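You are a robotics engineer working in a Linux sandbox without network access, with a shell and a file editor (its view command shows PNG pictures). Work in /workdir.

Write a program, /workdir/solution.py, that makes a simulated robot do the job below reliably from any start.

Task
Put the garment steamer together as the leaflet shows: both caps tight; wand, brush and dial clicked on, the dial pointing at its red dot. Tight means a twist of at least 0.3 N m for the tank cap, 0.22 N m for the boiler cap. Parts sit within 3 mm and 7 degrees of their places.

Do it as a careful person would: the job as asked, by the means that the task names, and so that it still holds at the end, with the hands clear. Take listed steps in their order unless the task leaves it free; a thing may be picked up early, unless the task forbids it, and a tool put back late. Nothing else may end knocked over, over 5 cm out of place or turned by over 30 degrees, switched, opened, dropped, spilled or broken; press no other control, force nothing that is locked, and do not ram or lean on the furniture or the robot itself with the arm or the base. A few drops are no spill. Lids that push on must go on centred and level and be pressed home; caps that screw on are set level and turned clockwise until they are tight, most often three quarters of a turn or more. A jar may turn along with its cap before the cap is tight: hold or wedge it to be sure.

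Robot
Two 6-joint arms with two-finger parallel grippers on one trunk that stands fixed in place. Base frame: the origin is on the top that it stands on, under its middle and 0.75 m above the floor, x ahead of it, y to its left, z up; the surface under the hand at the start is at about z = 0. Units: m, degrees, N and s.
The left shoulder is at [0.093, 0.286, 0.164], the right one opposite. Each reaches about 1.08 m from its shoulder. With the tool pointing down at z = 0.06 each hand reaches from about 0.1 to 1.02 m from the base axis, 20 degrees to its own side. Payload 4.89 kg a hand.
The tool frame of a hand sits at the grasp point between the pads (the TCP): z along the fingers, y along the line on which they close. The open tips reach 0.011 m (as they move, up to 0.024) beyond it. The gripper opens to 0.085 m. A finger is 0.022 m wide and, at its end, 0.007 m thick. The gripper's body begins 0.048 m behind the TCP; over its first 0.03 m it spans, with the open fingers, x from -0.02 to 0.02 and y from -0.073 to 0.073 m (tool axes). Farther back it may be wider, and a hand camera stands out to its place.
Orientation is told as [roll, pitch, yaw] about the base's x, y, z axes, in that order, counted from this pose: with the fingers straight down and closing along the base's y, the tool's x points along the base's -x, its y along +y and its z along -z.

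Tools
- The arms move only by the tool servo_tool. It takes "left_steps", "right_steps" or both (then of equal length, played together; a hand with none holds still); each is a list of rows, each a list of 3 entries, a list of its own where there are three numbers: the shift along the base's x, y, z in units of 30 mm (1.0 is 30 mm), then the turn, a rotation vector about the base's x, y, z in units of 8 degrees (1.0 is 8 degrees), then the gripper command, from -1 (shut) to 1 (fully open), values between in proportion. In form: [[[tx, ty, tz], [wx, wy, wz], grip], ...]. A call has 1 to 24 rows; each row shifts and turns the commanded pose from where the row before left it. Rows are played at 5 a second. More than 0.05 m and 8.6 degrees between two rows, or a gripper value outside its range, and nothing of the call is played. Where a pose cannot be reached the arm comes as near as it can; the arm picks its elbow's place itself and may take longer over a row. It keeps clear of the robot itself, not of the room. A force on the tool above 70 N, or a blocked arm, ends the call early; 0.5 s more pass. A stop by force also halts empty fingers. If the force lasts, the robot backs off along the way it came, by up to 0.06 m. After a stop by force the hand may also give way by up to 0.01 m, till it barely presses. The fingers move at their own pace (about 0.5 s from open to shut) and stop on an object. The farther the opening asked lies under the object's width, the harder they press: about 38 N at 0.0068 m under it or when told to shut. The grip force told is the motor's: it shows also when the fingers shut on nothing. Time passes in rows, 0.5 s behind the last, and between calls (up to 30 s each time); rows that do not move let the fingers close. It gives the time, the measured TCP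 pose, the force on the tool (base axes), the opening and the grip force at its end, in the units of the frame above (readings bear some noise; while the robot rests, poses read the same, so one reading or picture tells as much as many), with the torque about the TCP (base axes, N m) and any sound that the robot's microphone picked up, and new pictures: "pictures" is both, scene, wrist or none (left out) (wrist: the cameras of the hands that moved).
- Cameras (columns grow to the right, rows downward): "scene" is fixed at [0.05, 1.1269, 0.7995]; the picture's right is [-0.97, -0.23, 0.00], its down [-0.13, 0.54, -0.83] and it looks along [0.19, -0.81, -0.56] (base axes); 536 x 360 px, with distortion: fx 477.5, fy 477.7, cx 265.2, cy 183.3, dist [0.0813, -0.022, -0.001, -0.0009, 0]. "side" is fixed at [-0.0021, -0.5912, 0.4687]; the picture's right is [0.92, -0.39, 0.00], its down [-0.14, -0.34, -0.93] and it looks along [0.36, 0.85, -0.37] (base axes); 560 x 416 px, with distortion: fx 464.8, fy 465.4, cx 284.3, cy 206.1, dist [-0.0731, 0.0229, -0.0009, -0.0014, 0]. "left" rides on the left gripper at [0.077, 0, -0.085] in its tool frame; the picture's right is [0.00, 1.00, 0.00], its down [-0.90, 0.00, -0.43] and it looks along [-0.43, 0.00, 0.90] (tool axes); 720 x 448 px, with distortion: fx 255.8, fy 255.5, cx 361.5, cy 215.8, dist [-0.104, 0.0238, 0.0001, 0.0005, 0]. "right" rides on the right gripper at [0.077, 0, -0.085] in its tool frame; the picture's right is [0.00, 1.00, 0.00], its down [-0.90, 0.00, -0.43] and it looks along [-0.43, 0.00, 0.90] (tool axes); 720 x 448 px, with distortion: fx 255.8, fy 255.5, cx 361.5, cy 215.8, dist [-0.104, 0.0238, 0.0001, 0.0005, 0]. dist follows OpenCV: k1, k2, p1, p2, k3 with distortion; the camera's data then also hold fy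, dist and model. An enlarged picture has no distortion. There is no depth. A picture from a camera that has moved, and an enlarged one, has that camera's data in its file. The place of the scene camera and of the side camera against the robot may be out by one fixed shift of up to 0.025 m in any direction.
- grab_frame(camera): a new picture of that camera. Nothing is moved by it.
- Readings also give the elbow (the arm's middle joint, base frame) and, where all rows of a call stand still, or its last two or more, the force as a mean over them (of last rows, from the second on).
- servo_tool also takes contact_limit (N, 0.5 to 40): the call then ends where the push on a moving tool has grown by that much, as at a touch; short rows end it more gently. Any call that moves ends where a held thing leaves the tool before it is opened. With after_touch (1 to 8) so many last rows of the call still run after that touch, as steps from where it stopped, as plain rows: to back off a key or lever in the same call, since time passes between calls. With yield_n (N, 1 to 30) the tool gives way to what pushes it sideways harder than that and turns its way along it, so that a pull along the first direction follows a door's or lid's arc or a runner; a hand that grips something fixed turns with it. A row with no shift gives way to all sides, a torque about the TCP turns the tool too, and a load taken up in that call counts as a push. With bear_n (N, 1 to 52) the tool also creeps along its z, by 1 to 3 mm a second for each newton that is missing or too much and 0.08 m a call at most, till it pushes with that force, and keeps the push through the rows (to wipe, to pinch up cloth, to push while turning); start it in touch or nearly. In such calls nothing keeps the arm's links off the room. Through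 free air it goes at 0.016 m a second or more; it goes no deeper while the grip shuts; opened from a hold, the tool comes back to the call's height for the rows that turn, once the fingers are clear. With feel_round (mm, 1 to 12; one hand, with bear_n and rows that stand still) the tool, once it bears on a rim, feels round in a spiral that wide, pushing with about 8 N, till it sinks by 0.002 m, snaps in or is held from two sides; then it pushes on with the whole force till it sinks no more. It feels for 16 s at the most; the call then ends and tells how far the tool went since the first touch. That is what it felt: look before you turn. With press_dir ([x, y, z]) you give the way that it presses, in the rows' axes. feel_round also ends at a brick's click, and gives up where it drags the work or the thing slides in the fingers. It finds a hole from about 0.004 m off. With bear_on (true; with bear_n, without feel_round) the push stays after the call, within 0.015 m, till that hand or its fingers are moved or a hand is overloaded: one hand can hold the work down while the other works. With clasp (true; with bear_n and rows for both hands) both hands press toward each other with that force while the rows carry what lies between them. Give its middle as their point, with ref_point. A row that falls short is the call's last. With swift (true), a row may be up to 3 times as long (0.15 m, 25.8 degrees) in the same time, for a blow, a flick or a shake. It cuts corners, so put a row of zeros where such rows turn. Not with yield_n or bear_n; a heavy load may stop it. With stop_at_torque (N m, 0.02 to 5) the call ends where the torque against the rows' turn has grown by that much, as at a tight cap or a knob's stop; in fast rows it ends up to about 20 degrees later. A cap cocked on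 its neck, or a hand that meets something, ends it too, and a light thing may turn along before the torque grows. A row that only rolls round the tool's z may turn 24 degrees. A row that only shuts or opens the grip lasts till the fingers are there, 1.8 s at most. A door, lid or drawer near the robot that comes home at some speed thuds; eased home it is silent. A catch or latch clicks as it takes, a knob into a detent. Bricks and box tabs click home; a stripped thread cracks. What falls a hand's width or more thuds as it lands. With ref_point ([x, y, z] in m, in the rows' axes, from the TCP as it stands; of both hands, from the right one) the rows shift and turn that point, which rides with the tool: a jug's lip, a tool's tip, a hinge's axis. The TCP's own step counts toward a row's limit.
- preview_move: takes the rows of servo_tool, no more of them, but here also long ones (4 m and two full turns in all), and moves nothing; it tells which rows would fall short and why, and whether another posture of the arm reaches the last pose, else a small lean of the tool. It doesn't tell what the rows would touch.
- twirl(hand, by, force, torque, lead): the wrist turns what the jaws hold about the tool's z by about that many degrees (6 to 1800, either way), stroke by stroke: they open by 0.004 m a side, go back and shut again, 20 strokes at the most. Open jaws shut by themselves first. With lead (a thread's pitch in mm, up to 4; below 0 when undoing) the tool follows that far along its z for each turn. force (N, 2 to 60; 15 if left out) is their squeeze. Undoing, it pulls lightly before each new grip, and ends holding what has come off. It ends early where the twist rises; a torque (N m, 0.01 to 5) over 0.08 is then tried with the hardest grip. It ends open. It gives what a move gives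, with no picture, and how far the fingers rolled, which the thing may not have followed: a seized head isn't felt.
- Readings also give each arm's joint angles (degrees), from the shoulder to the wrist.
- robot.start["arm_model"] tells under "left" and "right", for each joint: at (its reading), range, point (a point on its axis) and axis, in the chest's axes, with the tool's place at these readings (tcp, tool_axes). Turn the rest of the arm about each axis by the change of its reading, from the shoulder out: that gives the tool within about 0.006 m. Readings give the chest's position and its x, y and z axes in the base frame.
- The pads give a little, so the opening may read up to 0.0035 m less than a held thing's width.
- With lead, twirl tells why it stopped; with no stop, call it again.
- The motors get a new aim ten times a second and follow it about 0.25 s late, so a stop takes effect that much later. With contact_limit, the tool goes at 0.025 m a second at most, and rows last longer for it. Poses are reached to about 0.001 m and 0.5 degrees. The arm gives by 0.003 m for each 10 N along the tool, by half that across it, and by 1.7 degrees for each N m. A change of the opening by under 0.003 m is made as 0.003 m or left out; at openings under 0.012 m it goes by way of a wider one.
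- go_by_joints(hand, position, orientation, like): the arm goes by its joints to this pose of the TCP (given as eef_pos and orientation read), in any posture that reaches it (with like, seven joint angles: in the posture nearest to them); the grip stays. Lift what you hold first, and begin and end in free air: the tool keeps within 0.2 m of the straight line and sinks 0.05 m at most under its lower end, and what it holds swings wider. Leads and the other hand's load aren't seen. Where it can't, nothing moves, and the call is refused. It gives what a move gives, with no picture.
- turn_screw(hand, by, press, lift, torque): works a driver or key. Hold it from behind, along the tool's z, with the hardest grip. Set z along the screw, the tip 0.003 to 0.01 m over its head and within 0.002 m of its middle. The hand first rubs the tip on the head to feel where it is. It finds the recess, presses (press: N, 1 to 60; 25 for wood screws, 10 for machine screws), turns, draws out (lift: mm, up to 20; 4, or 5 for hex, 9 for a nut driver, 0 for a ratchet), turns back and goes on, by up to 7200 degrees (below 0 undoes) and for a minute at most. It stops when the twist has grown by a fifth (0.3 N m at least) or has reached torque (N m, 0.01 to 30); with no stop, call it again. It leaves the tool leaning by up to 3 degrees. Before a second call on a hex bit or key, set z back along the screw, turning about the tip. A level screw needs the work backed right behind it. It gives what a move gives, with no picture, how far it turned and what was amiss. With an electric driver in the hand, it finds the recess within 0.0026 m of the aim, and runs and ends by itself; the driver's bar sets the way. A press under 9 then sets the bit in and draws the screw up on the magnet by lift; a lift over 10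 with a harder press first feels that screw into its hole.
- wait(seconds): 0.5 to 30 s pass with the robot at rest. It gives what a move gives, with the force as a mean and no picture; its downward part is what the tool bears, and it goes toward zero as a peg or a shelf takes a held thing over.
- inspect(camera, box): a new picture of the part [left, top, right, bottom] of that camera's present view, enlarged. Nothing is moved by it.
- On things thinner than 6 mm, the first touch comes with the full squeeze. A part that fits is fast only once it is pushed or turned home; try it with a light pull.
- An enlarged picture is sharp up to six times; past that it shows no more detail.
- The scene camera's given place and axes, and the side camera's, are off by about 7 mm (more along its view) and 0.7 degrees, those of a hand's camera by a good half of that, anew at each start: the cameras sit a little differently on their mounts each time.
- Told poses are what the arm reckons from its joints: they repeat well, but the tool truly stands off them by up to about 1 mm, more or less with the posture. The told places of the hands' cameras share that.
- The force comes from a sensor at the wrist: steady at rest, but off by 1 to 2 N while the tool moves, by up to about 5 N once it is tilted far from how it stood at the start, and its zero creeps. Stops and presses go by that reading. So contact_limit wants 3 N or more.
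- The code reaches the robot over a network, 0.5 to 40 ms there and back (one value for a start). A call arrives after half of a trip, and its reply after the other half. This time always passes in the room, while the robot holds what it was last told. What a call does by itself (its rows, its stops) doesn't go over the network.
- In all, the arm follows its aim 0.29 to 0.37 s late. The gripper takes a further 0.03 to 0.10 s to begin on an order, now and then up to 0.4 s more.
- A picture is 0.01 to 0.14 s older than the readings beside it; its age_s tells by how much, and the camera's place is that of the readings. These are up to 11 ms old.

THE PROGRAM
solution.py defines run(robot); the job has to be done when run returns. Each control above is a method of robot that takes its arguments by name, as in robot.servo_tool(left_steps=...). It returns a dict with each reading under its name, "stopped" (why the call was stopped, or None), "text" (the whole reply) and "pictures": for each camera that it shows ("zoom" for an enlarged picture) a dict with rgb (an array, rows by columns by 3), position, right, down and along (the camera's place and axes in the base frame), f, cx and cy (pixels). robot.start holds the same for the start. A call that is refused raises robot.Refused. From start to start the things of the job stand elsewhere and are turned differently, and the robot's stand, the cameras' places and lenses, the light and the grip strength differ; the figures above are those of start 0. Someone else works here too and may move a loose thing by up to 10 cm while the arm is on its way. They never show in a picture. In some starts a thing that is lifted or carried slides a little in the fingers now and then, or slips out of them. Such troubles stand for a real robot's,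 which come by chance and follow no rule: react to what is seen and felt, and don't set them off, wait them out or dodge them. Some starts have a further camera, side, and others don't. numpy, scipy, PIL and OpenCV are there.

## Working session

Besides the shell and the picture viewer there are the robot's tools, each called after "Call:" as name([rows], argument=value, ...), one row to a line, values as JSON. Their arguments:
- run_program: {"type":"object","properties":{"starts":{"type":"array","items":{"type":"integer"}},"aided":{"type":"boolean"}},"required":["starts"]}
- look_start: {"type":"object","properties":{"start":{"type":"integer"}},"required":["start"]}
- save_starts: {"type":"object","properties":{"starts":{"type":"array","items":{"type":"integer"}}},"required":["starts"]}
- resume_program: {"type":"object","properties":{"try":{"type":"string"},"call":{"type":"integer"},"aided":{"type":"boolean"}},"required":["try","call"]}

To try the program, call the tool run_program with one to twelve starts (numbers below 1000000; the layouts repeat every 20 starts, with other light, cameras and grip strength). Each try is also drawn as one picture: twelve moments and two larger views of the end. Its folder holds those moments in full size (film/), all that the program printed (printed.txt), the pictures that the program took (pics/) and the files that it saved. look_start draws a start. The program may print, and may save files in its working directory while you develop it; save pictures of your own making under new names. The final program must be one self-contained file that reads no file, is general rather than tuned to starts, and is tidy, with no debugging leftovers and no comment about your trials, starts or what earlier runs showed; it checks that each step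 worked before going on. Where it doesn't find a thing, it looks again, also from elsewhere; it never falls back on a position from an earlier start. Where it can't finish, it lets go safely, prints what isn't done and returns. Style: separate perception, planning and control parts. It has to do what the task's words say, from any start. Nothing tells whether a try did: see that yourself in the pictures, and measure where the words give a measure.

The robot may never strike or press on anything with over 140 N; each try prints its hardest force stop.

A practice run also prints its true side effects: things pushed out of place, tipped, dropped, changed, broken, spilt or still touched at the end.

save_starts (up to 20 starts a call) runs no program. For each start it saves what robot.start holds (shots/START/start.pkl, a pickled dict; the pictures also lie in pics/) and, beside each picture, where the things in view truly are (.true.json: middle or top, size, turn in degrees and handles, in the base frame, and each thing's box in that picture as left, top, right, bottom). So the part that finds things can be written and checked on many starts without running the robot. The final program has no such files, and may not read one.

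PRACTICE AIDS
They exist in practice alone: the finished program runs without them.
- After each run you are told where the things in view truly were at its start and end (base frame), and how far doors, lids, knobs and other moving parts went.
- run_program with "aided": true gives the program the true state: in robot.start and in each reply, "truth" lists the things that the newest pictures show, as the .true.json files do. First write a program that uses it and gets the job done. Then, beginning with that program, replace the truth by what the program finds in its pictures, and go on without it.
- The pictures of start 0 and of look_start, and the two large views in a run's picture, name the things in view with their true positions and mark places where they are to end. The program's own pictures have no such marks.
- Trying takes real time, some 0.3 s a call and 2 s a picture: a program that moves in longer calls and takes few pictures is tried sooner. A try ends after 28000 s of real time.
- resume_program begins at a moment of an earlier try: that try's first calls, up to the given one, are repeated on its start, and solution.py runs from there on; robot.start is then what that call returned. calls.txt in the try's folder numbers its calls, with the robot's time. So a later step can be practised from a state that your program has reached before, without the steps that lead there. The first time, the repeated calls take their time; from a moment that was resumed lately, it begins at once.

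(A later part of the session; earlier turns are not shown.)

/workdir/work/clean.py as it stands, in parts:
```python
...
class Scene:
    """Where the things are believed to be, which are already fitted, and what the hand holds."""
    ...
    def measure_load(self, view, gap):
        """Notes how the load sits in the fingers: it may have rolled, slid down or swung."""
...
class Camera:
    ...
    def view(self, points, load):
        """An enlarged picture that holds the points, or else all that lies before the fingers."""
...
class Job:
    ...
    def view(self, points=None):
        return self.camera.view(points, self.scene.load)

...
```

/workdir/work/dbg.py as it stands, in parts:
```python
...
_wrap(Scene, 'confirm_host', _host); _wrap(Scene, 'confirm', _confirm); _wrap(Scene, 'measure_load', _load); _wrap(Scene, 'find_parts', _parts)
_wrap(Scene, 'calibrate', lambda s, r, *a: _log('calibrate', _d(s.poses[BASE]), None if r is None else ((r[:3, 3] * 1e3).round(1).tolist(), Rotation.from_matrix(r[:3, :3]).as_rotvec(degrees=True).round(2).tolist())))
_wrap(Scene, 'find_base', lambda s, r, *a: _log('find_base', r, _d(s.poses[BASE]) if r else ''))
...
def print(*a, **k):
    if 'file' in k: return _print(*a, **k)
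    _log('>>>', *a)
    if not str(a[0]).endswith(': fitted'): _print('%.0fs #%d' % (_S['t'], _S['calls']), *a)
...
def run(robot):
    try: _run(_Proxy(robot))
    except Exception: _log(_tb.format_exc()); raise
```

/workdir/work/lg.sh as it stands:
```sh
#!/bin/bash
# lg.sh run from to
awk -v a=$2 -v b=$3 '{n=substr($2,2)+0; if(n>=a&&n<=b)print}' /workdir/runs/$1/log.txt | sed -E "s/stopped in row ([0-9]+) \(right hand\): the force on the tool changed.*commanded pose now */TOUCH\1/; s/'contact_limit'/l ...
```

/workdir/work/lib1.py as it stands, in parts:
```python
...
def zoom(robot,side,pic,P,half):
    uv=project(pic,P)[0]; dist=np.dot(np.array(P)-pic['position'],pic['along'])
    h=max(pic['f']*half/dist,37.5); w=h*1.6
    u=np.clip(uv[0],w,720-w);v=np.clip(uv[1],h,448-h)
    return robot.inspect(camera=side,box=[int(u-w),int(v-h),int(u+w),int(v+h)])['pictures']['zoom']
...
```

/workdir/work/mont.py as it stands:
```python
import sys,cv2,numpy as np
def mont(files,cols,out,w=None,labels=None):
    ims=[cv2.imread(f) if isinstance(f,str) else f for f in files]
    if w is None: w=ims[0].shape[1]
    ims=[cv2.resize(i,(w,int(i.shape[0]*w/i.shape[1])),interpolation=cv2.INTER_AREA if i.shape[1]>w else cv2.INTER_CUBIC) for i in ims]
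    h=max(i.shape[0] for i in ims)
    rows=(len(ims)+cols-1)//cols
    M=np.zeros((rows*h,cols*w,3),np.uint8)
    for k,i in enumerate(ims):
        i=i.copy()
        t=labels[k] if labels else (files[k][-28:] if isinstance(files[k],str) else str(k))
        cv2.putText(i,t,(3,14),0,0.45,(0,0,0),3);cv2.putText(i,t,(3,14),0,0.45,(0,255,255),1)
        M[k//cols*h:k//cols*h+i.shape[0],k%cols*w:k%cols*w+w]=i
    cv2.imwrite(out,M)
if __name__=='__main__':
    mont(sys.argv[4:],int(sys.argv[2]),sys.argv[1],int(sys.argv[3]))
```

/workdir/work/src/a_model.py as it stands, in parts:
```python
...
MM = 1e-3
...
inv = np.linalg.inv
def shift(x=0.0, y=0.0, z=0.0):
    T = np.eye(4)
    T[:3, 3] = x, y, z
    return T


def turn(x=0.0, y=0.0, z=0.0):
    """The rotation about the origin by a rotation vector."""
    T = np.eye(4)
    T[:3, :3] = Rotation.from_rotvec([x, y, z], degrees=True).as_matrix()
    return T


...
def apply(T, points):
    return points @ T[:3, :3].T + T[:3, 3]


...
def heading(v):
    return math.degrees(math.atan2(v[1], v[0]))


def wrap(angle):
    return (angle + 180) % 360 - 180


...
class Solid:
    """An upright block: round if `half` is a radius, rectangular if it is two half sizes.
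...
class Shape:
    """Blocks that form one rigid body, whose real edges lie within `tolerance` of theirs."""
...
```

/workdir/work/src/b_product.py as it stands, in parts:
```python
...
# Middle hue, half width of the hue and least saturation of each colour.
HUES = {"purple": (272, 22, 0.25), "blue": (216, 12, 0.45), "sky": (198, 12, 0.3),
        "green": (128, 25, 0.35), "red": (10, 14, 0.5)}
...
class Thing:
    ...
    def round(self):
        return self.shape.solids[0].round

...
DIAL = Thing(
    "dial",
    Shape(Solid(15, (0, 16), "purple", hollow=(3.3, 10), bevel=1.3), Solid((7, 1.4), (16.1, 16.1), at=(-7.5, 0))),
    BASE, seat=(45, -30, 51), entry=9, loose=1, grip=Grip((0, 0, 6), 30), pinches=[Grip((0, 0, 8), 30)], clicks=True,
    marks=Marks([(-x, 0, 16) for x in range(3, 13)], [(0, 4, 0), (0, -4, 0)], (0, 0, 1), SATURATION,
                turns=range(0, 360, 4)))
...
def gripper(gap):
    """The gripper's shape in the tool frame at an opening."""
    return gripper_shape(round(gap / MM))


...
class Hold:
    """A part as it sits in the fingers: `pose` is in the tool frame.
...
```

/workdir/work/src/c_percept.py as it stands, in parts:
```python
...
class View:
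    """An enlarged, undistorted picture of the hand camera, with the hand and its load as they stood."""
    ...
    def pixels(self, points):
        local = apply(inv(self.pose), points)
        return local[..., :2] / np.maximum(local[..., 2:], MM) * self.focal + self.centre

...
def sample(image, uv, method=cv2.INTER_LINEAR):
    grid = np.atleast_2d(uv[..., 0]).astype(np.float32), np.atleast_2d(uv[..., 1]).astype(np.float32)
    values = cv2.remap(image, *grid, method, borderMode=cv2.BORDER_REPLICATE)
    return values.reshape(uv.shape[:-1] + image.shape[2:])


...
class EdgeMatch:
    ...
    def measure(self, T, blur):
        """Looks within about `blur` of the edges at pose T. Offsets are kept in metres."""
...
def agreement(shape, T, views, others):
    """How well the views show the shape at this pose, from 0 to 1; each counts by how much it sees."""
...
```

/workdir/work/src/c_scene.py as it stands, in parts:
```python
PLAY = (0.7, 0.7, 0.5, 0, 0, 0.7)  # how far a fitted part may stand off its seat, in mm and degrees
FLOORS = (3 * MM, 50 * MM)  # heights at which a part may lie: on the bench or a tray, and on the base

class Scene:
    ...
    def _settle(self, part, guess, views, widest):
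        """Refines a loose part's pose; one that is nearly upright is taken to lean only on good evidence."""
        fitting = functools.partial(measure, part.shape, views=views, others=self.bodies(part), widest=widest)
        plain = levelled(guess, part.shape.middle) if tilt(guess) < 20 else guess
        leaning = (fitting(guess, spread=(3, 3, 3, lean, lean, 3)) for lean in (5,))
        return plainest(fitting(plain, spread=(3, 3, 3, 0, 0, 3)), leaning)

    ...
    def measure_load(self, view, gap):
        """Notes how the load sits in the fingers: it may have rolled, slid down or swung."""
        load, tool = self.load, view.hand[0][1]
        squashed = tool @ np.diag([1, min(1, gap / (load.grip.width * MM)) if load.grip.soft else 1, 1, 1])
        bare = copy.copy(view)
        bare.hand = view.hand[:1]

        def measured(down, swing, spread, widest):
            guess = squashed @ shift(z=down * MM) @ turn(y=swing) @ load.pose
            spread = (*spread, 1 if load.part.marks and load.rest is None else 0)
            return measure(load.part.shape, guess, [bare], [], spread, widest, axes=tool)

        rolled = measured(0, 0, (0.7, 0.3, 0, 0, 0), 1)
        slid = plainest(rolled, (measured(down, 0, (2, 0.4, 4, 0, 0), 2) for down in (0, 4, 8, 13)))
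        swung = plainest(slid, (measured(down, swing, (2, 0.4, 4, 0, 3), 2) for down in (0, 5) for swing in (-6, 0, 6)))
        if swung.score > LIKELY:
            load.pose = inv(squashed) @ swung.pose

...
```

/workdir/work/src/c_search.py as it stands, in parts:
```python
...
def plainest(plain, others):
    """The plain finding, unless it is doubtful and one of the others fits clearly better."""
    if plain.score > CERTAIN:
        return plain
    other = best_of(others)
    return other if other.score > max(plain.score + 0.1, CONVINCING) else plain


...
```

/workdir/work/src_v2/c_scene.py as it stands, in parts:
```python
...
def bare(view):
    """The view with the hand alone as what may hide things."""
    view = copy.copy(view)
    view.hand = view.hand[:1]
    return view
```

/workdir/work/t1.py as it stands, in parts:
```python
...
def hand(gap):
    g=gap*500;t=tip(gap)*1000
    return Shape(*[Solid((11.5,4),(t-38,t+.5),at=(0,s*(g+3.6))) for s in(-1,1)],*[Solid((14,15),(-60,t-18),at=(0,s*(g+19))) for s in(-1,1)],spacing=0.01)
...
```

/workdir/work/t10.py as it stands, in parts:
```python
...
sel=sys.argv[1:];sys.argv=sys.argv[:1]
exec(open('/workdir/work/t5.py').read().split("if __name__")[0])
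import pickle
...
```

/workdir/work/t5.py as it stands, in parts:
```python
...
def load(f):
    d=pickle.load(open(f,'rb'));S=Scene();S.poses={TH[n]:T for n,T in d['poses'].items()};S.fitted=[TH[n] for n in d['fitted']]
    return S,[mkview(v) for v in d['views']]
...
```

View /workdir/work/m.png

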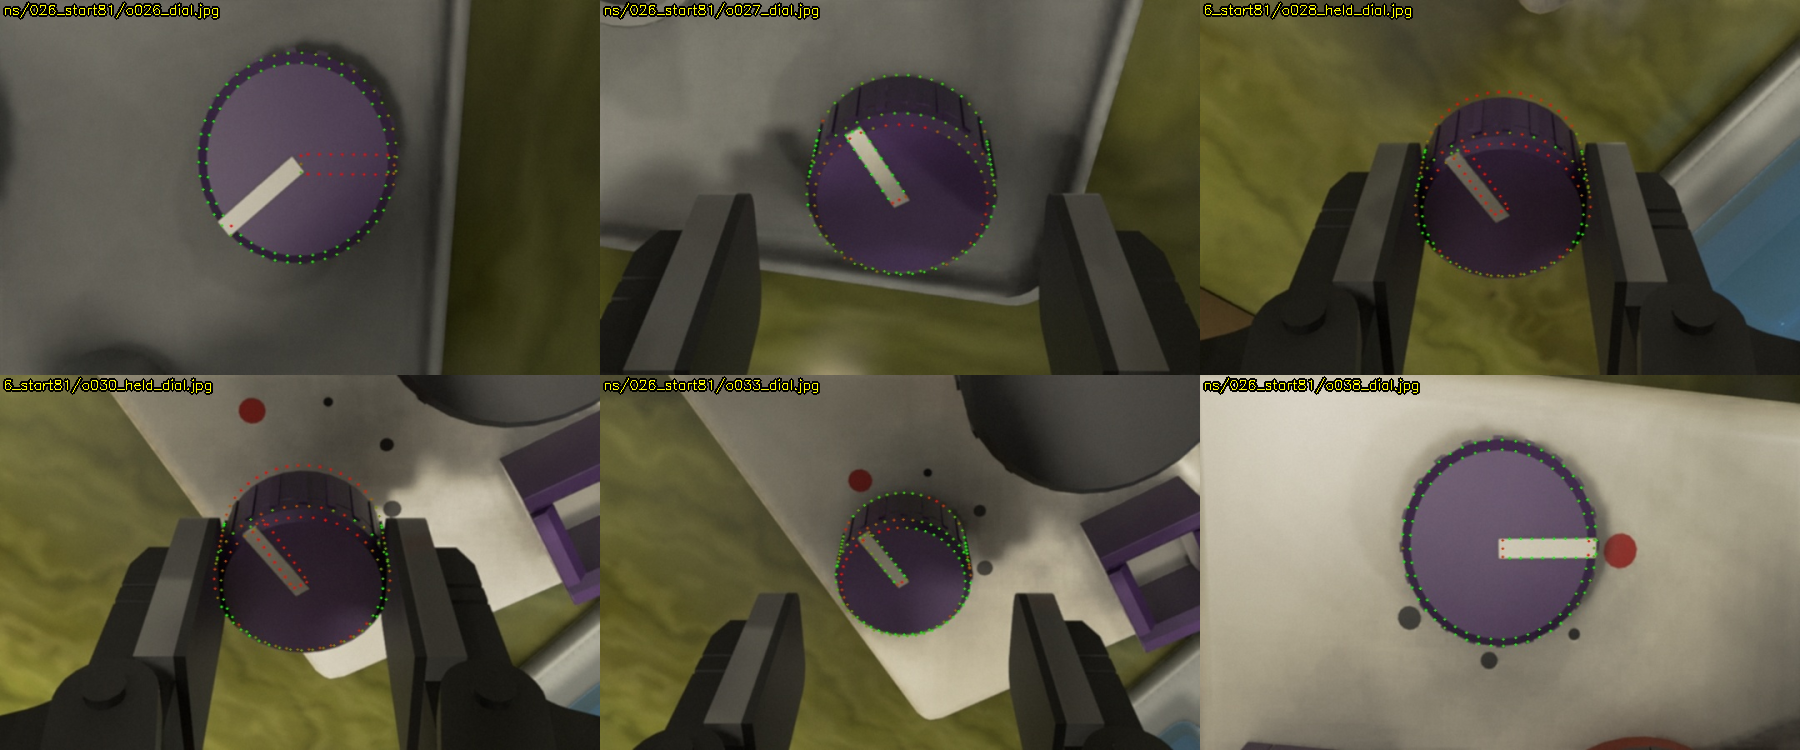

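```bash
cd /workdir; cat work/t5.py | head -60; ls runs/026_start81/pics | head -5; ls runs/026_start81/pics | wc -l; cat runs/026_start81/pics/$(ls runs/026_start81/pics | grep json | sed -n 10p) | head -c 600; grep -h "load dial" runs/02[3-6]*/log.txt | awk '{print $5, $7,$8,$9, "yaw", $20, "true", $(NF-5), $(NF-3)}' | head -50
```

```text
import pickle,sys,time
exec(open('/workdir/work/clean.py').read())
sys.path.insert(0,'/workdir/work');import mont
TH={t.name:t for t in(BASE,*STEPS)}
def desc(T): return '(%.1f %.1f %.1f yaw %.1f tilt %.1f)'%(*(T[:3,3]*1e3),heading(T[:,0]),angle_between(T[:3,2],UP))
def overlay(shape,T,v,others=(),k=1.5):
    m=EdgeMatch(v,shape,T,others);im=cv2.resize(v.rgb[:,:,::-1],None,fx=k,fy=k)
    if len(m.points)<3:return im
    m.measure(T,0.35*MM);s=m.support().max(1)
    for u,g in zip(v.pixels(m.world),s): cv2.circle(im,tuple(np.round(((u+.5)*k-.5)*16).astype(int).tolist()),20,(0,int(255*g),int(255*(1-g))),-1,cv2.LINE_AA,4)
    return im
def mkview(v):
    P=v['pose'];return View(dict(rgb=cv2.imdecode(v['png'],1),f=v['focal'][0],fy=v['focal'][1],cx=v['centre'][0],cy=v['centre'][1],position=P[:3,3],right=P[:3,0],down=P[:3,1],along=P[:3,2]),np.eye(4),[(gripper(v['gap']),v['tool'])]+[(TH[n].shape,T) for n,T in v.get('held',[])])
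def load(f):
    d=pickle.load(open(f,'rb'));S=Scene();S.poses={TH[n]:T for n,T in d['poses'].items()};S.fitted=[TH[n] for n in d['fitted']]
    return S,[mkview(v) for v in d['views']]
if __name__=='__main__':
    S,V=load(sys.argv[1]);part=TH[sys.argv[2]];t=time.time()
    P=Planes(V,1.5)
    for c in P.candidates(part,shift(z=3*MM),4):
        sc,T=measure(part.shape,c,V,S.bodies(part),(3,3,3,1,1,3),3);print(desc(c),desc(T),np.round(sc,2),round(time.time()-t,1))
000_left.json
000_left.png
000_right.json
000_right.png
000_scene.json
134
{"position": [0.3251, -0.1002, 0.3645], "right": [-0.0039, 1.0, 0.0018], "down": [0.9036, 0.0027, 0.4284], "along": [0.4284, 0.0033, -0.9036], "f": 366.1, "cx": 364.1, "cy": 351.5, "age_s": 0.133}0.71 [-0.7, -0.0, -0.0] yaw 154.9 true 168.0 0
0.72 [-0.2, 0.0, -0.0] yaw 154.9 true 168.0 0
0.76 [-1.4, 0.3, 0.0] yaw -64.9 true -65.0 0
0.8 [0.4, -0.1, 0.0] yaw -64.6 true -64.0 0
0.71 [-1.0, 0.4, 0.0] yaw -57.0 true -57.0 0
0.75 [-0.1, 0.1, 0.0] yaw -57.0 true -57.0 1
0.74 [-1.0, -0.2, 0.0] yaw 16.3 true 16.0 0
0.73 [-0.4, -0.2, -0.0] yaw 16.6 true 16.0 0
0.47 [-0.2, -0.7, -0.0] yaw -106.2 true -105.0 0
0.2 [0.0, 0.0, 0.0] yaw -106.2 true -105.0 0
0.45 [-0.6, -0.2, -0.0] yaw 170.9 true 170.0 0
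0.25 [0.0, 0.0, 0.0] yaw 171.3 true 171.0 0
0.78 [0.0, -0.1, -0.0] yaw -108.9 true -108.0 0
0.58 [-0.3, -0.3, 1.9] yaw -107.4 true -105.0 0
0.79 [-0.5, -0.2, -0.0] yaw 169.1 true 170.0 0
0.78 [0.1, 0.0, 0.0] yaw 169.1 true 170.0 0
0.73 [-1.2, -0.1, -0.0] yaw 73.8 true 73.0 1
0.75 [-0.2, 0.1, 0.0] yaw 73.5 true 73.0 1
0.73 [-0.8, -0.2, 0.0] yaw -169.4 true -169.0 0
0.67 [0.1, -0.4, 0.0] yaw -169.5 true -169.0 0
0.76 [-0.5, -0.1, -0.0] yaw -76.6 true -76.0 0
0.76 [0.2, -0.0, -0.0] yaw -76.7 true -76.0 0
0.79 [-0.8, -0.1, 0.0] yaw 168.2 true 169.0 0
0.82 [-0.4, -0.1, 0.0] yaw 168.0 true 169.0 0
0.8 [-0.7, 0.2, -0.0] yaw 150.0 true 149.0 1
0.78 [0.2, 0.1, 0.0] yaw 150.0 true 149.0 1
0.72 [-1.3, -0.2, 2.8] yaw 157.3 true 161.0 1
0.61 [-0.0, -0.4, 0.0] yaw 157.1 true 161.0 1
0.2 [0.0, 0.0, 0.0] yaw 68.1 true 72.0 0
0.07 [0.0, 0.0, 0.0] yaw 68.2 true 74.0 1
0.63 [0.2, 0.3, -0.0] yaw -110.0 true -107.0 0
0.64 [-0.0, -0.1, -0.0] yaw -109.5 true -107.0 0
0.7 [0.9, 0.0, 0.0] yaw 19.9 true 20.0 0
0.72 [-0.2, 0.1, 0.0] yaw 20.4 true 21.0 0
0.76 [-0.7, -0.2, -0.0] yaw -60.0 true -59.0 0
0.78 [0.4, 0.1, -0.0] yaw -59.5 true -59.0 0
```

```bash
cd /workdir; cat > work/t12.py <<'EOF'
# held-part views from run folders: (view, believed pose, truth)
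exec(open('/workdir/work/t5.py').read().split("if __name__")[0])
import re,json,glob,os
from PIL import Image
def held(run,name):
    L=open(run+'/log.txt').read().split('\n');out=[]
    m=[l for l in L if ' calibrate ' in l and 'None' not in l][-1]
    a,b=eval(m[m.index('(['):]);mount=shift(*np.array(a)*MM)@turn(*b)
    for i,l in enumerate(L):
        if ' load '+name+' ' in l and ' host ' in L[i+1]:
            call=int(l.split()[1][1:]);n=int(re.search(r' o(\d+)',L[i+1]).group(1))
            d=pickle.load(open(run+'/c%03d.pkl'%n,'rb'));v=d['views'][-1]
            tr=re.search(r'TRUE (\[.*?\]) yaw (\S+) tilt (\S+) z (\[.*\])',l)
            out.append(dict(run=run,call=call,tool=v['tool'],gap=v['gap'],mount=mount,n=int(re.search(r' o(\d+)',l).group(1)),line=l,truth=None if not tr else (eval(tr.group(1)),float(tr.group(2)),float(tr.group(3)),eval(tr.group(4)))))
    return out
if __name__=='__main__':
    print(sorted(os.listdir('runs/026_start81/pics'))[-12:]);print(open('runs/026_start81/calls.txt').read().split('\n')[110:118])
EOF
python3 work/t12.py | cut -c1-900
```

```text
['208_zoom.json', '208_zoom.png', '210_zoom.json', '210_zoom.png', '212_zoom.json', '212_zoom.png', '214_zoom.json', '214_zoom.png', '216_zoom.json', '216_zoom.png', '218_zoom.json', '218_zoom.png']
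['111 231.4 s servo_tool', '112 236.0 s servo_tool', '113 236.0 s inspect', '114 236.1 s inspect', '115 238.1 s servo_tool', '116 239.1 s servo_tool', '117 239.1 s inspect', '118 239.4 s inspect']
```

```bash
cd /workdir; ls runs/026_start81/pics | grep png | tr '\n' ' '; grep inspect runs/026_start81/calls.txt | awk '{printf "%s ", $1}'
```

```text
000_left.png 000_right.png 000_scene.png 000_side.png 010_zoom.png 012_zoom.png 015_zoom.png 017_zoom.png 019_zoom.png 021_zoom.png 025_zoom.png 027_zoom.png 030_zoom.png 032_zoom.png 036_zoom.png 040_zoom.png 048_zoom.png 049_zoom.png 053_zoom.png 054_zoom.png 061_zoom.png 064_zoom.png 069_zoom.png 076_zoom.png 077_zoom.png 081_zoom.png 082_zoom.png 088_zoom.png 093_zoom.png 096_zoom.png 103_zoom.png 104_zoom.png 109_zoom.png 110_zoom.png 119_zoom.png 122_zoom.png 126_zoom.png 133_zoom.png 134_zoom.png 137_zoom.png 138_zoom.png 145_zoom.png 148_zoom.png 153_zoom.png 156_zoom.png 162_zoom.png 167_zoom.png 171_zoom.png 174_zoom.png 179_zoom.png 181_zoom.png 183_zoom.png 185_zoom.png 187_zoom.png 189_zoom.png 192_zoom.png 194_zoom.png 196_zoom.png 198_zoom.png 201_zoom.png 203_zoom.png 208_zoom.png 210_zoom.png 212_zoom.png 214_zoom.png 216_zoom.png 218_zoom.png 8 10 12 14 16 18 21 23 25 27 30 34 40 41 45 46 51 54 58 64 65 68 69 74 78 81 87 88 92 93 100 103 107 113 114 117 118 124 127 131 134 140 144 148 151 155 157 159 161 163 165 167 169 171 173 176 178 182 184 186 188 190 192 
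```

```bash
cd /workdir; cat > work/t12.py <<'EOF'
# held-part views from run folders: (view, believed pose, truth)
exec(open('/workdir/work/t5.py').read().split("if __name__")[0])
import re,json,glob,os
from PIL import Image
def held(run,name):
    L=open(run+'/log.txt').read().split('\n');out=[]
    m=[l for l in L if ' calibrate ' in l and 'None' not in l][-1]
    a,b=eval(m[m.index('(['):]);mount=shift(*np.array(a)*MM)@turn(*b)
    calls=[int(l.split()[0]) for l in open(run+'/calls.txt') if 'inspect' in l];pics=sorted(glob.glob(run+'/pics/*zoom.png'))
    for i,l in enumerate(L):
        if ' load '+name+' ' in l and ' host ' in L[i+1]:
            call=int(l.split()[1][1:]);n=int(re.search(r' o(\d+)',L[i+1]).group(1))
            d=pickle.load(open(run+'/c%03d.pkl'%n,'rb'));v=d['views'][-1]
            tr=re.search(r'TRUE (\[.*?\]) yaw (\S+) tilt (\S+) z (\[.*\])',l)
            f=pics[calls.index(call)];p=json.load(open(f[:-3]+'json'));p['rgb']=np.array(Image.open(f).convert('RGB'))
            after=inv(v['tool'])@v['held'][0][1];mv,rot=[eval(x) for x in re.search(r'moved (\[.*?\]) rot (\[.*?\])',l).groups()]
            before=inv(turn(*rot))@after;before[:3,3]=after[:3,3]-np.array(mv)*MM
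            out.append(dict(run=run[5:],call=call,tool=v['tool'],gap=v['gap'],before=before,after=after,view=View(p,mount,[(gripper(v['gap']),v['tool'])]),line=l,truth=None if not tr else (eval(tr.group(1)),float(tr.group(2)),float(tr.group(3)),eval(tr.group(4)))))
    return out
def allheld(name,pat='runs/02[46]_*'): return [h for r in sorted(glob.glob(pat)) for h in held(r,name)]
def remeasure(h,part,pose=None):
    S=Scene();S.load=Hold(part,part.grip,(h['before'] if pose is None else pose).copy());S.measure_load(h['view'],h['gap']);return S.load.pose
if __name__=='__main__':
    H=allheld('dial');ims=[]
    for h in H:
        T=h['tool']@h['after'];v=h['view']
        pts=apply(T,np.array([[4,6,16],[4,-6,16],[8,0,16],[-4,8,16]])*MM)
        print(h['run'],h['call'],np.round(sample(v.hsv,v.pixels(pts),cv2.INTER_NEAREST),2).tolist()[:3].__repr__()[:0],np.round(np.median(sample(v.hsv,v.pixels(pts),cv2.INTER_NEAREST),0),2),np.round(sample(v.hsv,v.pixels(apply(T,np.array([[-7,0,16]])*MM)),cv2.INTER_NEAREST)[0],2),round(wrap(heading(T[:,0])-h['truth'][1]),1))
EOF
python3 work/t12.py | cut -c1-200
```

```text
026_start72 135  [2.8798e+02 2.7000e-01 2.3000e-01] [34.68  0.17  0.45] -0.8
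026_start72 138  [2.9304e+02 2.2000e-01 2.3000e-01] [35.79  0.15  0.49] -2.4
026_start73 113  [2.4902e+02 2.3000e-01 2.0000e-01] [1.949e+02 5.000e-02 3.400e-01] -0.8
026_start73 116  [2.491e+02 2.100e-01 2.200e-01] [1.9462e+02 4.0000e-02 3.5000e-01] -0.9
026_start74 117  [2.7391e+02 3.6000e-01 1.2000e-01] [60.47  0.08  0.22] 0.5
026_start74 120  [2.725e+02 2.400e-01 1.700e-01] [63.06  0.09  0.28] 0.5
026_start75 137  [2.5717e+02 2.4000e-01 2.3000e-01] [1.2954e+02 4.0000e-02 3.5000e-01] -0.1
026_start75 140  [2.5707e+02 2.1000e-01 2.5000e-01] [1.0097e+02 5.0000e-02 3.9000e-01] -0.5
026_start76 115  [2.8322e+02 3.1000e-01 1.4000e-01] [30.5   0.15  0.31] -0.5
026_start76 118  [2.7931e+02 3.1000e-01 1.7000e-01] [38.61  0.12  0.32] -0.7
026_start77 113  [2.5641e+02 2.1000e-01 2.6000e-01] [1.7414e+02 1.0000e-02 4.5000e-01] -0.7
026_start77 116  [2.5563e+02 1.9000e-01 3.0000e-01] [1.4367e+02 1.0000e-02 5.0000e-01] -1.0
026_start79 139  [2.8244e+02 3.4000e-01 2.1000e-01] [44.2   0.13  0.76] 1.1
026_start79 142  [2.8113e+02 3.2000e-01 2.2000e-01] [45.01  0.15  0.75] 1.0
026_start80 115  [2.689e+02 1.400e-01 1.800e-01] [53.53  0.08  0.36] -4.1
026_start80 118  [2.6769e+02 1.7000e-01 1.8000e-01] [61.37  0.07  0.35] -3.9
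026_start81 114  [3.0494e+02 3.0000e-01 1.5000e-01] [33.81  0.17  0.33] -3.9
026_start81 117  [3.0513e+02 2.6000e-01 1.7000e-01] [35.63  0.18  0.3 ] -5.8
026_start82 141  [255.45   0.35   0.31] [2.0568e+02 6.0000e-02 6.9000e-01] -3.4
026_start82 144  [251.64   0.26   0.27] [2.0857e+02 6.0000e-02 6.6000e-01] -2.5
026_start83 140  [2.6859e+02 3.7000e-01 2.4000e-01] [5.29e+01 4.00e-02 4.50e-01] -0.1
026_start83 143  [2.7043e+02 3.7000e-01 1.5000e-01] [48.69  0.06  0.33] -0.6
026_start84 115  [2.7572e+02 4.4000e-01 2.5000e-01] [38.97  0.14  0.39] -0.9
026_start84 118  [2.766e+02 4.100e-01 2.100e-01] [38.76  0.15  0.41] -0.5
```

```bash
cd /workdir; cp -r work/src work/src_v4; python3 - <<'EOF'
import re
p='/workdir/work/src/b_product.py';s=open(p).read()
s=s.replace('"purple": (272, 22, 0.25)','"purple": (276, 30, 0.18)')
open(p,'w').write(s)
p='/workdir/work/src/c_scene.py';s=open(p).read()
s=s.replace("""        leaning = (fitting(guess, spread=(3, 3, 3, lean, lean, 3)) for lean in (5,))
        return plainest(fitting(plain, spread=(3, 3, 3, 0, 0, 3)), leaning)""","""        spin = FREE_SPIN if part.round else 3
        leaning = (fitting(guess, spread=(3, 3, 3, lean, lean, spin)) for lean in (5,))
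        return plainest(fitting(plain, spread=(3, 3, 3, 0, 0, spin)), leaning)""")
s=s.replace("""        def measured(down, swing, spread, widest):
            guess = squashed @ shift(z=down * MM) @ turn(y=swing) @ load.pose
            spread = (*spread, 1 if load.part.marks and load.rest is None else 0)
            return measure(load.part.shape, guess, [bare], [], spread, widest, axes=tool)

        rolled = measured(0, 0, (0.7, 0.3, 0, 0, 0), 1)""","""        spin = (FREE_SPIN if load.part.round else 1) if load.part.marks and load.rest is None else 0

        def measured(down, swing, spread, widest):
            guess = squashed @ shift(z=down * MM) @ turn(y=swing) @ load.pose
            return measure(load.part.shape, guess, [bare], [], (*spread, spin), widest, axes=tool)

        rolled = measured(0, 0, (0.7, 0.3, 0, 0, 0), 1)""")
s=s.replace("""        bare.hand = view.hand[:1]

        spin""","""        bare.hand = view.hand[:1]
        spin""")
s=s.replace("""FLOORS = (""","""FREE_SPIN = 10  # how far a round part may be turned from where it is believed to point
FLOORS = (""")
open(p,'w').write(s)
EOF
work/build.sh; cat > work/t13.py <<'EOF'
exec(open('/workdir/work/t12.py').read().split("if __name__")[0])
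H=allheld('dial');E=[]
for h in H:
    r=[]
    for dx,dyaw in((0,0),(1,4),(-1,-4),(1.5,-6),(0,8),(-1.5,8)):
        P=remeasure(h,DIAL,shift(dx*MM)@h['before']@turn(z=dyaw));T=h['tool']@P
        r.append(round(wrap(heading(T[:,0])-h['truth'][1]),1))
        if dx==0==dyaw: T0=T
    E.append(r);print(h['run'],h['call'],r,'z err %.1f'%(T0[2,3]*1e3+8-h['truth'][0][2]*1e3),round(agreement(DIAL.shape,T0,[h['view']],[]),2))
print(np.abs(E).max(0),np.std(E,0),np.mean(E,0))
EOF
python3 work/t13.py
```

```text
1617 work/clean.pyTraceback (most recent call last):
  File "/workdir/work/t13.py", line 1, in <module>
    exec(open('/workdir/work/t12.py').read().split("if __name__")[0])
    ~~~~^^^^^^^^^^^^^^^^^^^^^^^^^^^^^^^^^^^^^^^^^^^^^^^^^^^^^^^^^^^^^
  File "<string>", line 2
    exec(open('/workdir/work/t5.py').read().split("
                                                  ^
SyntaxError: unterminated string literal (detected at line 2)
```

```bash
cd /workdir; sed -i 's/split("if __name__")\[0\])$/split("\\nif __name__")[0])/' work/t13.py; python3 work/t13.py
```

```text
026_start72 135 [-1.5, -1.4, -1.5, -2.1, -1.1, -0.7] z err -0.2 0.78
026_start72 138 [-1.3, -1.1, -1.3, -1.4, -0.9, -0.8] z err -1.2 0.78
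026_start73 113 [-2.0, -2.0, -2.0, -2.0, -1.6, -1.3] z err 0.2 0.77
026_start73 116 [-1.2, -1.3, -1.2, -2.0, -0.7, -0.4] z err -0.1 0.78
026_start74 117 [2.0, 1.8, 1.7, 1.5, 2.2, 2.0] z err -0.5 0.73
026_start74 120 [1.1, 1.4, 0.7, 1.1, 1.3, 1.1] z err -0.5 0.75
026_start75 137 [-1.7, -1.1, -1.7, -1.6, 11.2, 10.8] z err -0.6 0.72
026_start75 140 [-1.3, -1.5, -1.1, -2.0, -0.9, -0.7] z err 0.1 0.74
026_start76 115 [-1.3, -1.3, -1.2, -1.5, -1.0, -0.6] z err -0.4 0.76
026_start76 118 [-0.9, -0.7, -0.9, -1.4, -0.3, -0.1] z err -1.0 0.76
026_start77 113 [-1.8, -1.6, -1.6, -1.7, -1.3, -1.1] z err 0.1 0.78
026_start77 116 [-1.8, -1.6, -1.8, -2.1, -1.4, -1.2] z err -0.8 0.83
026_start79 139 [0.5, 0.8, 0.3, 0.5, 0.8, 12.9] z err -0.3 0.79
026_start79 142 [1.0, 1.3, 0.7, 1.1, 1.3, 13.5] z err -0.6 0.78
026_start80 115 [-1.4, -1.3, -1.7, -1.8, -1.1, -1.1] z err -1.4 0.78
026_start80 118 [-2.6, -2.5, -2.5, -3.1, -2.2, -2.0] z err -1.6 0.77
026_start81 114 [0.7, 1.0, 0.3, 0.7, 1.0, 0.6] z err 1.1 0.68
026_start81 117 [0.6, 0.8, 0.5, 0.4, 0.9, 0.9] z err -0.0 0.69
026_start82 141 [0.6, 0.7, 0.4, 0.4, 0.9, 0.9] z err -0.3 0.75
026_start82 144 [0.6, 1.1, 0.1, 1.4, 1.0, 1.9] z err 0.7 0.67
026_start83 140 [0.0, -0.0, -1.0, -0.5, 0.3, -0.5] z err 0.4 0.69
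026_start83 143 [-0.5, -0.5, -0.5, -1.1, -0.1, 0.2] z err 0.2 0.72
026_start84 115 [-1.9, -1.4, -1.8, -1.7, 10.6, -1.3] z err -0.3 0.74
026_start84 118 [-0.5, -0.7, -0.4, -1.0, -0.2, 0.2] z err -0.2 0.78
[ 2.6  2.5  2.5  3.1 11.2 13.5] [1.20620502 1.22468108 1.06124108 1.32018912 3.24370919 4.30064595] [-0.60833333 -0.4625     -0.72916667 -0.82916667  0.77916667  1.38333333]
```

```bash
cd /workdir; cat > work/t13.py <<'EOF'
exec(open('/workdir/work/t12.py').read().split("\nif __name__")[0])
H=allheld('dial')
for name,body,line in [('now',Solid(15,(0,16),"purple",hollow=(3.3,10),bevel=1.3),Solid((7,1.4),(16.1,16.1),at=(-7.5,0))),
   ('16.4',Solid(15,(0,16),"purple",hollow=(3.3,10),bevel=1.3),Solid((7,1.4),(16.4,16.4),at=(-7.5,0))),
   ('16.7',Solid(15,(0,16),"purple",hollow=(3.3,10),bevel=1.3),Solid((7,1.4),(16.7,16.7),at=(-7.5,0))),
   ('15.7',Solid(15,(0,15.6),"purple",hollow=(3.3,10),bevel=1.3),Solid((7,1.4),(15.7,15.7),at=(-7.5,0)))]:
  DIAL.shape=Shape(body,line);E=[]
  for h in H:
    P=remeasure(h,DIAL);T=h['tool']@P
    E.append((round(heading(-P[:,0])),round(wrap(heading(T[:,0])-h['truth'][1]),1),round(float(agreement(DIAL.shape,T,[h['view']],[])),2)))
  E.sort();print(name,[e[:2] for e in E],np.std([e[1] for e in E]),np.mean([e[1] for e in E]),np.mean([e[2] for e in E]))
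EOF
python3 work/t13.py
```

```text
now [(-36, 0.6), (-35, 0.7), (-34, 0.6), (-34, 0.6), (-31, 1.1), (-31, 2.0), (-30, 1.0), (-29, 0.5), (147, -1.4), (148, -2.6), (149, -1.3), (150, -0.9), (150, -0.5), (150, -0.5), (150, 0.0), (151, -2.0), (151, -1.9), (151, -1.8), (151, -1.8), (151, -1.5), (151, -1.3), (151, -1.3), (151, -1.2), (152, -1.7)] 1.206205022189659 -0.6083333333333333 0.7508333333333335
16.4 [(-36, -0.0), (-34, -0.0), (-34, 0.8), (-33, -0.1), (-31, 1.4), (-30, 0.4), (-29, -0.0), (-29, 0.4), (147, -0.7), (147, 0.2), (148, -2.1), (149, 0.1), (149, 0.3), (149, 0.3), (149, 0.6), (150, -1.2), (150, -1.1), (150, -0.9), (150, -0.8), (150, -0.6), (150, -0.5), (150, -0.5), (151, -1.2), (151, -0.6)] 0.7576920365308204 -0.2416666666666667 0.7525000000000001
16.7 [(-35, -0.8), (-34, 0.2), (-33, -0.8), (-33, -0.6), (-30, -0.3), (-30, 0.7), (-29, -0.1), (-28, -0.6), (146, -1.0), (146, -0.0), (147, 0.2), (148, 1.0), (149, -0.2), (149, -0.0), (149, 0.1), (149, 0.3), (149, 0.3), (149, 0.9), (149, 1.0), (149, 1.3), (150, -0.5), (150, -0.4), (150, -0.1), (151, -0.7)] 0.6228156272570202 -0.00416666666666667 0.7600000000000001
15.7 [(-36, 0.7), (-35, 1.0), (-35, 1.2), (-33, -0.9), (-32, 2.2), (-31, 1.4), (-30, 0.7), (-30, 1.3), (147, -1.6), (148, -3.0), (149, -1.1), (150, -1.0), (150, -0.7), (150, -0.5), (151, -2.2), (151, -2.1), (151, -2.0), (151, -1.9), (151, -1.8), (151, -1.8), (151, -1.6), (151, -1.4), (151, -1.1), (152, -1.9)] 1.3883380852259615 -0.7541666666666668 0.7616666666666667
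```

```bash
cd /workdir; sed -i 's/Solid((7, 1.4), (16.1, 16.1), at=(-7.5, 0))/Solid((7, 1.4), (16.6, 16.6), at=(-7.5, 0))/' work/src/b_product.py; grep -n "seal ring\|force" runs/026_start83/log.txt | head -12 | cut -c1-260
```

```text
18:  36.2 #27   found seal ring (224.1 -93.8 3.4 yaw -0.0 tilt 0.0) 0.81
45:  82.0 #47     . servo 16 {'contact_limit': 5} [208.5, 135.6, 101.6] [0.0, 0.3, -171.7] F [0.8, 0.3, 0.8] Tz 0.01 gap 13.9 29.7 stopped in row 16 (right hand): the force on the tool changed by as much as was asked; the commanded pose now 
53:  87.8 #53 confirm seal ring True (223.7 -93.5 3.1 yaw -0.0 tilt 0.0) [0.88] o10 TRUE [0.224, -0.094, 0.008] yaw -176.0 tilt 0 z [0.004, 0.012] 
57:  92.0 #57 confirm seal ring True (223.7 -93.5 3.0 yaw 0.0 tilt 0.0) [0.88, 0.76] o11 TRUE [0.224, -0.094, 0.008] yaw -176.0 tilt 0 z [0.004, 0.012] 
59:  94.8 #59     . servo 1  [224.0, -92.6, 36.1] [0.0, 0.0, 120.1] F [-0.6, 1.4, 5.6] Tz 0.03 gap 24.8 0.0 stops so far: 1, the hardest at 70 N | stopped in row 1 (right hand): the force on the tool passed its limit at 70 N (the readings are from after the
60:  94.8 #59 >>> seal ring: it is not properly in the fingers
70: 111.1 #73   found seal ring (223.4 -94.4 3.1 yaw -0.0 tilt 0.0) 0.8
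73: 144.4 #76 confirm seal ring True (223.7 -93.7 3.1 yaw -0.0 tilt 0.0) [0.85] o13 TRUE [0.223, -0.094, 0.008] yaw -176.0 tilt 0 z [0.004, 0.012] 
77: 147.6 #80 confirm seal ring True (223.7 -93.6 2.7 yaw -0.0 tilt 0.0) [0.84, 0.72] o14 TRUE [0.223, -0.094, 0.008] yaw -176.0 tilt 0 z [0.004, 0.012] 
78: 149.5 #81     . servo 4 {'contact_limit': 6} [223.7, -93.9, 29.9] [0.1, 0.0, 30.1] F [0.1, 0.1, 1.2] Tz 0.0 gap 52.7 0.1 stops so far: 1, the hardest at 70 N | stopped in row 4 (right hand): the force on the tool changed by as much as was asked; the comman
83: 157.3 #87 load seal ring 0.67 moved [-0.5, -0.4, 0.0] rot [0.0, -0.0, -0.0] depth 4.4 (254.1 196.3 103.7 yaw 23.4 tilt 0.2) o15 TRUE [0.254, 0.195, 0.109] yaw -151.0 tilt 0 z [0.105, 0.113]
87: 160.3 #90 load seal ring 0.67 moved [-0.3, -0.5, 0.0] rot [0.0, -0.0, -0.0] depth 4.4 (208.1 135.0 97.2 yaw 23.4 tilt 0.2) o17 TRUE [0.207, 0.134, 0.103] yaw -151.0 tilt 0 z [0.099, 0.107]
```

```bash
cd /workdir; work/lg.sh 026_start83 56 60 330; work/lg.sh 026_start83 80 84 200; python3 work/mont.py work/m.png 2 800 runs/026_start83/o010_*.jpg runs/026_start83/o011_*.jpg runs/026_start83/o013_*.jpg runs/026_start83/o014_*.jpg; for r in runs/026*; do awk '/confirm seal ring/{n++} n==2&&/servo/{print; c++; if(c==2)exit}' $r/log.txt | sed -E 's/stopped in row.*/TOUCH/' | cut -c1-150; done;  grep -h "confirm seal ring" runs/026*/log.txt | awk '$9<10{printf "%s ", $9}'
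```

```text
 92.0 #56 . servo 1 [223.3,-93.7,47.4] [-0.1,0.0,120.1] F [0.8,-0.1,0.7] Tz 0.01 gap 53.6 0.0 
 92.0 #57 confirm seal ring True (223.7 -93.5 3.0 yaw 0.0 tilt 0.0) [0.88,0.76] o11 TRUE [0.224,-0.094,0.008] yaw -176.0 tilt 0 z [0.004,0.012] 
 93.7 #58 . servo 4 {lim: 6} [223.1,-93.5,29.5] [0.0,0.0,120.1] F [0.6,-0.6,3.6] Tz 0.02 gap 53.9 1.0 
 94.8 #59 . servo 1 [224.0,-92.6,36.1] [0.0,0.0,120.1] F [-0.6,1.4,5.6] Tz 0.03 gap 24.8 0.0 stops so far: 1,the hardest at 70 N | stopped in row 1 (right hand): the force on the tool passed its limit at 70 N (the readings are from after the
 94.8 #59 >>> seal ring: it is not properly in the fingers
 97.3 #60 . servo 9 {lim: 10} [223.5,-93.6,76.0] [0.0,0.0,120.1] F [0.7,-0.1,-0.2] Tz -0.01 gap 24.8 0.0 stops so far: 1,the hardest at 70 N
 147.6 #80 confirm seal ring True (223.7 -93.6 2.7 yaw -0.0 tilt 0.0) [0.84,0.72] o14 TRUE [0.223,-0.094,0.008] yaw -176.0 tilt 0 z [0.004,0.012] 
 149.5 #81 . servo 4 {lim: 6} [223.7,-93.9,29.9] [0.1,0.0,30.1] F [0.1,0.1,1.2] Tz 0.0 gap 52.7 0.1 stops so far: 1,the hardest at 70 N | TOUCH4l
 150.8 #82 . servo 1 [223.9,-93.7,30.4] [0.1,0.0,30.1] F [1.2,0.7,1.9] Tz 0.02 gap 26.4 3.6 stops so far: 1,the hardest at 70 N
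 152.6 #83 . servo 6 {lim: 10} [223.3,-94.2,54.5] [0.1,0.0,30.1] F [0.1,-0.1,-0.5] Tz 0.0 gap 26.0 3.2 stops so far: 1,the hardest at 70 N
 154.5 #84 . servo 4 [223.2,-93.9,132.1] [0.1,-0.1,30.1] F [0.4,0.2,-0.5] Tz -0.01 gap 26.0 3.7 stops so far: 1,the hardest at 70 N
 100.4 #59     . servo 4 {'contact_limit': 6} [223.8, -112.0, 28.2] [0.3, 0.1, 44.9] F [0.5, 0.0, 0.3] Tz 0.02 gap 53.5 0.0 
 101.7 #60     . servo 1  [223.5, -111.7, 29.3] [-0.1, 0.2, 44.8] F [-0.2, 0.4, 3.8] Tz 0.01 gap 26.0 4.6 
  96.0 #58     . servo 4 {'contact_limit': 6} [216.3, -65.9, 29.8] [-0.1, 0.1, -149.9] F [-0.1, -0.4, 0.5] Tz 0.0 gap 52.8 0.2 
  97.1 #59     . servo 1  [216.4, -65.8, 30.9] [-0.1, 0.1, -149.9] F [-0.7, -0.5, 3.8] Tz 0.01 gap 26.5 4.0 
  97.3 #59     . servo 4 {'contact_limit': 6} [226.6, -89.8, 29.7] [0.1, -0.1, -149.9] F [0.3, -0.3, 0.7] Tz 0.01 gap 53.6 0.1 
  98.5 #60     . servo 1  [226.8, -89.8, 30.8] [0.2, -0.1, -149.9] F [-0.6, -1.3, 4.7] Tz 0.0 gap 25.9 4.4 
 130.7 #82     . servo 4 {'contact_limit': 6} [220.7, -87.9, 29.0] [0.2, 0.1, -149.9] F [0.2, 0.0, 0.5] Tz 0.02 gap 52.8 0.1 
 131.8 #83     . servo 1  [220.5, -87.6, 30.6] [0.2, 0.1, -149.9] F [-1.3, 0.3, 3.9] Tz 0.0 gap 26.4 4.3 
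  99.5 #60     . servo 4 {'contact_limit': 6} [216.8, -100.2, 29.5] [0.2, -0.1, 165.2] F [-0.4, -1.2, 1.2] Tz 0.01 gap 52.8 0.1 
 100.7 #61     . servo 1  [216.9, -100.0, 30.1] [0.1, -0.1, 165.2] F [0.3, -0.4, 0.5] Tz 0.01 gap 26.0 1.7 
  96.5 #58     . servo 4 {'contact_limit': 6} [224.5, -135.7, 28.6] [0.3, -0.1, -165.0] F [-0.8, 0.3, -0.2] Tz 0.02 gap 53.5 0.0 
  97.6 #59     . servo 1  [224.4, -135.5, 29.2] [0.3, -0.1, -165.0] F [-0.6, 0.5, 1.8] Tz 0.01 gap 26.0 3.3 
 101.5 #60     . servo 4 {'contact_limit': 6} [222.0, -85.1, 28.6] [0.2, -0.1, -150.2] F [0.2, 0.4, 0.2] Tz 0.0 gap 53.5 0.0 
 102.6 #61     . servo 1  [222.2, -85.1, 29.8] [0.3, -0.1, -150.2] F [0.0, -1.3, 4.2] Tz -0.01 gap 26.0 4.6 
  98.9 #60     . servo 4 {'contact_limit': 6} [218.6, -67.3, 29.1] [0.2, -0.1, 179.9] F [0.1, 0.0, -0.1] Tz 0.01 gap 53.6 0.1 
  99.9 #61     . servo 1  [218.7, -67.2, 29.7] [0.2, -0.1, 179.9] F [0.1, -0.1, 2.4] Tz 0.0 gap 26.0 4.3 
  94.5 #59     . servo 4 {'contact_limit': 6} [221.6, -83.9, 30.0] [0.2, -0.3, 164.7] F [-0.5, 0.0, 0.3] Tz 0.01 gap 53.6 0.0 
  95.5 #60     . servo 1  [221.6, -84.1, 30.8] [0.2, -0.3, 164.7] F [-0.6, -0.7, 3.0] Tz 0.02 gap 25.5 4.0 
 140.7 #85     . servo 4 {'contact_limit': 6} [216.9, -101.0, 29.2] [-0.3, 0.1, 30.3] F [0.6, -0.2, 0.2] Tz 0.01 gap 53.5 0.1 
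 142.3 #86     . servo 1  [216.7, -101.0, 29.9] [-0.3, 0.1, 30.3] F [0.0, 0.1, 1.5] Tz 0.01 gap 26.3 3.5 
  93.7 #58     . servo 4 {'contact_limit': 6} [223.1, -93.5, 29.5] [0.0, 0.0, 120.1] F [0.6, -0.6, 3.6] Tz 0.02 gap 53.9 1.0 
  94.8 #59     . servo 1  [224.0, -92.6, 36.1] [0.0, 0.0, 120.1] F [-0.6, 1.4, 5.6] Tz 0.03 gap 24.8 0.0 stops so far: 1, the hardest at 70 N | TOUCH
 100.3 #60     . servo 4 {'contact_limit': 6} [225.9, -83.6, 29.1] [-0.3, 0.0, 165.1] F [0.3, -0.3, 0.6] Tz 0.0 gap 53.7 0.1 
 101.4 #61     . servo 1  [225.6, -83.4, 30.3] [-0.4, 0.0, 165.1] F [-0.3, -0.1, 3.7] Tz 0.01 gap 25.5 3.8 
3.0 3.3 3.0 3.1 3.1 3.5 3.3 3.5 3.1 3.2 3.2 3.5 2.9 3.1 2.8 2.9 3.0 3.2 4.0 4.0 3.6 3.6 3.1 3.0 3.1 2.7 3.3 3.5 
```

View /workdir/work/m.png

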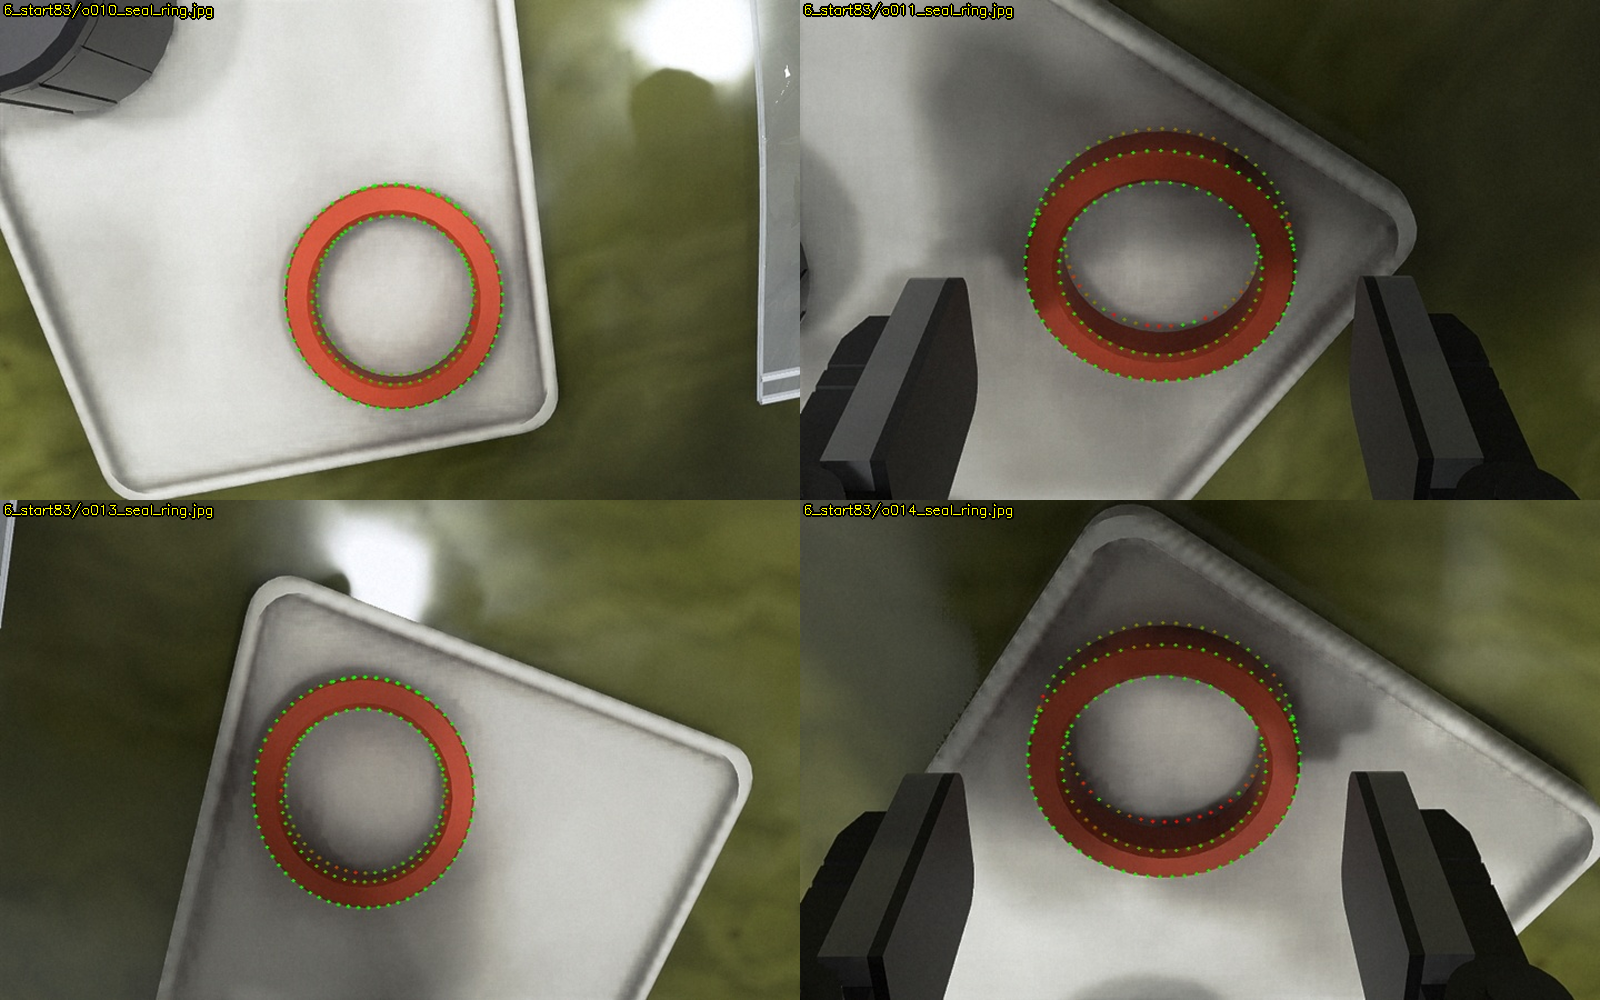

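```bash
cd /workdir; grep -n ">>>" runs/026*/log.txt | grep -v "fitted\|put together" | grep -v start81 | cut -c1-200
```

```text
runs/026_start72/log.txt:64: 107.6 #63 >>> seal ring: stopped in row 9 (right hand): the held thing left the tool; the commanded pose is now the measured one
runs/026_start75/log.txt:16:  39.2 #27 >>> base: the base did not stay in its place
runs/026_start79/log.txt:86: 136.6 #83 >>> boiler cap: it has moved
runs/026_start82/log.txt:36:  67.9 #37 >>> limescale trap: stopped in row 6 (right hand): the held thing left the tool; the commanded pose is now the measured one
runs/026_start83/log.txt:60:  94.8 #59 >>> seal ring: it is not properly in the fingers
```

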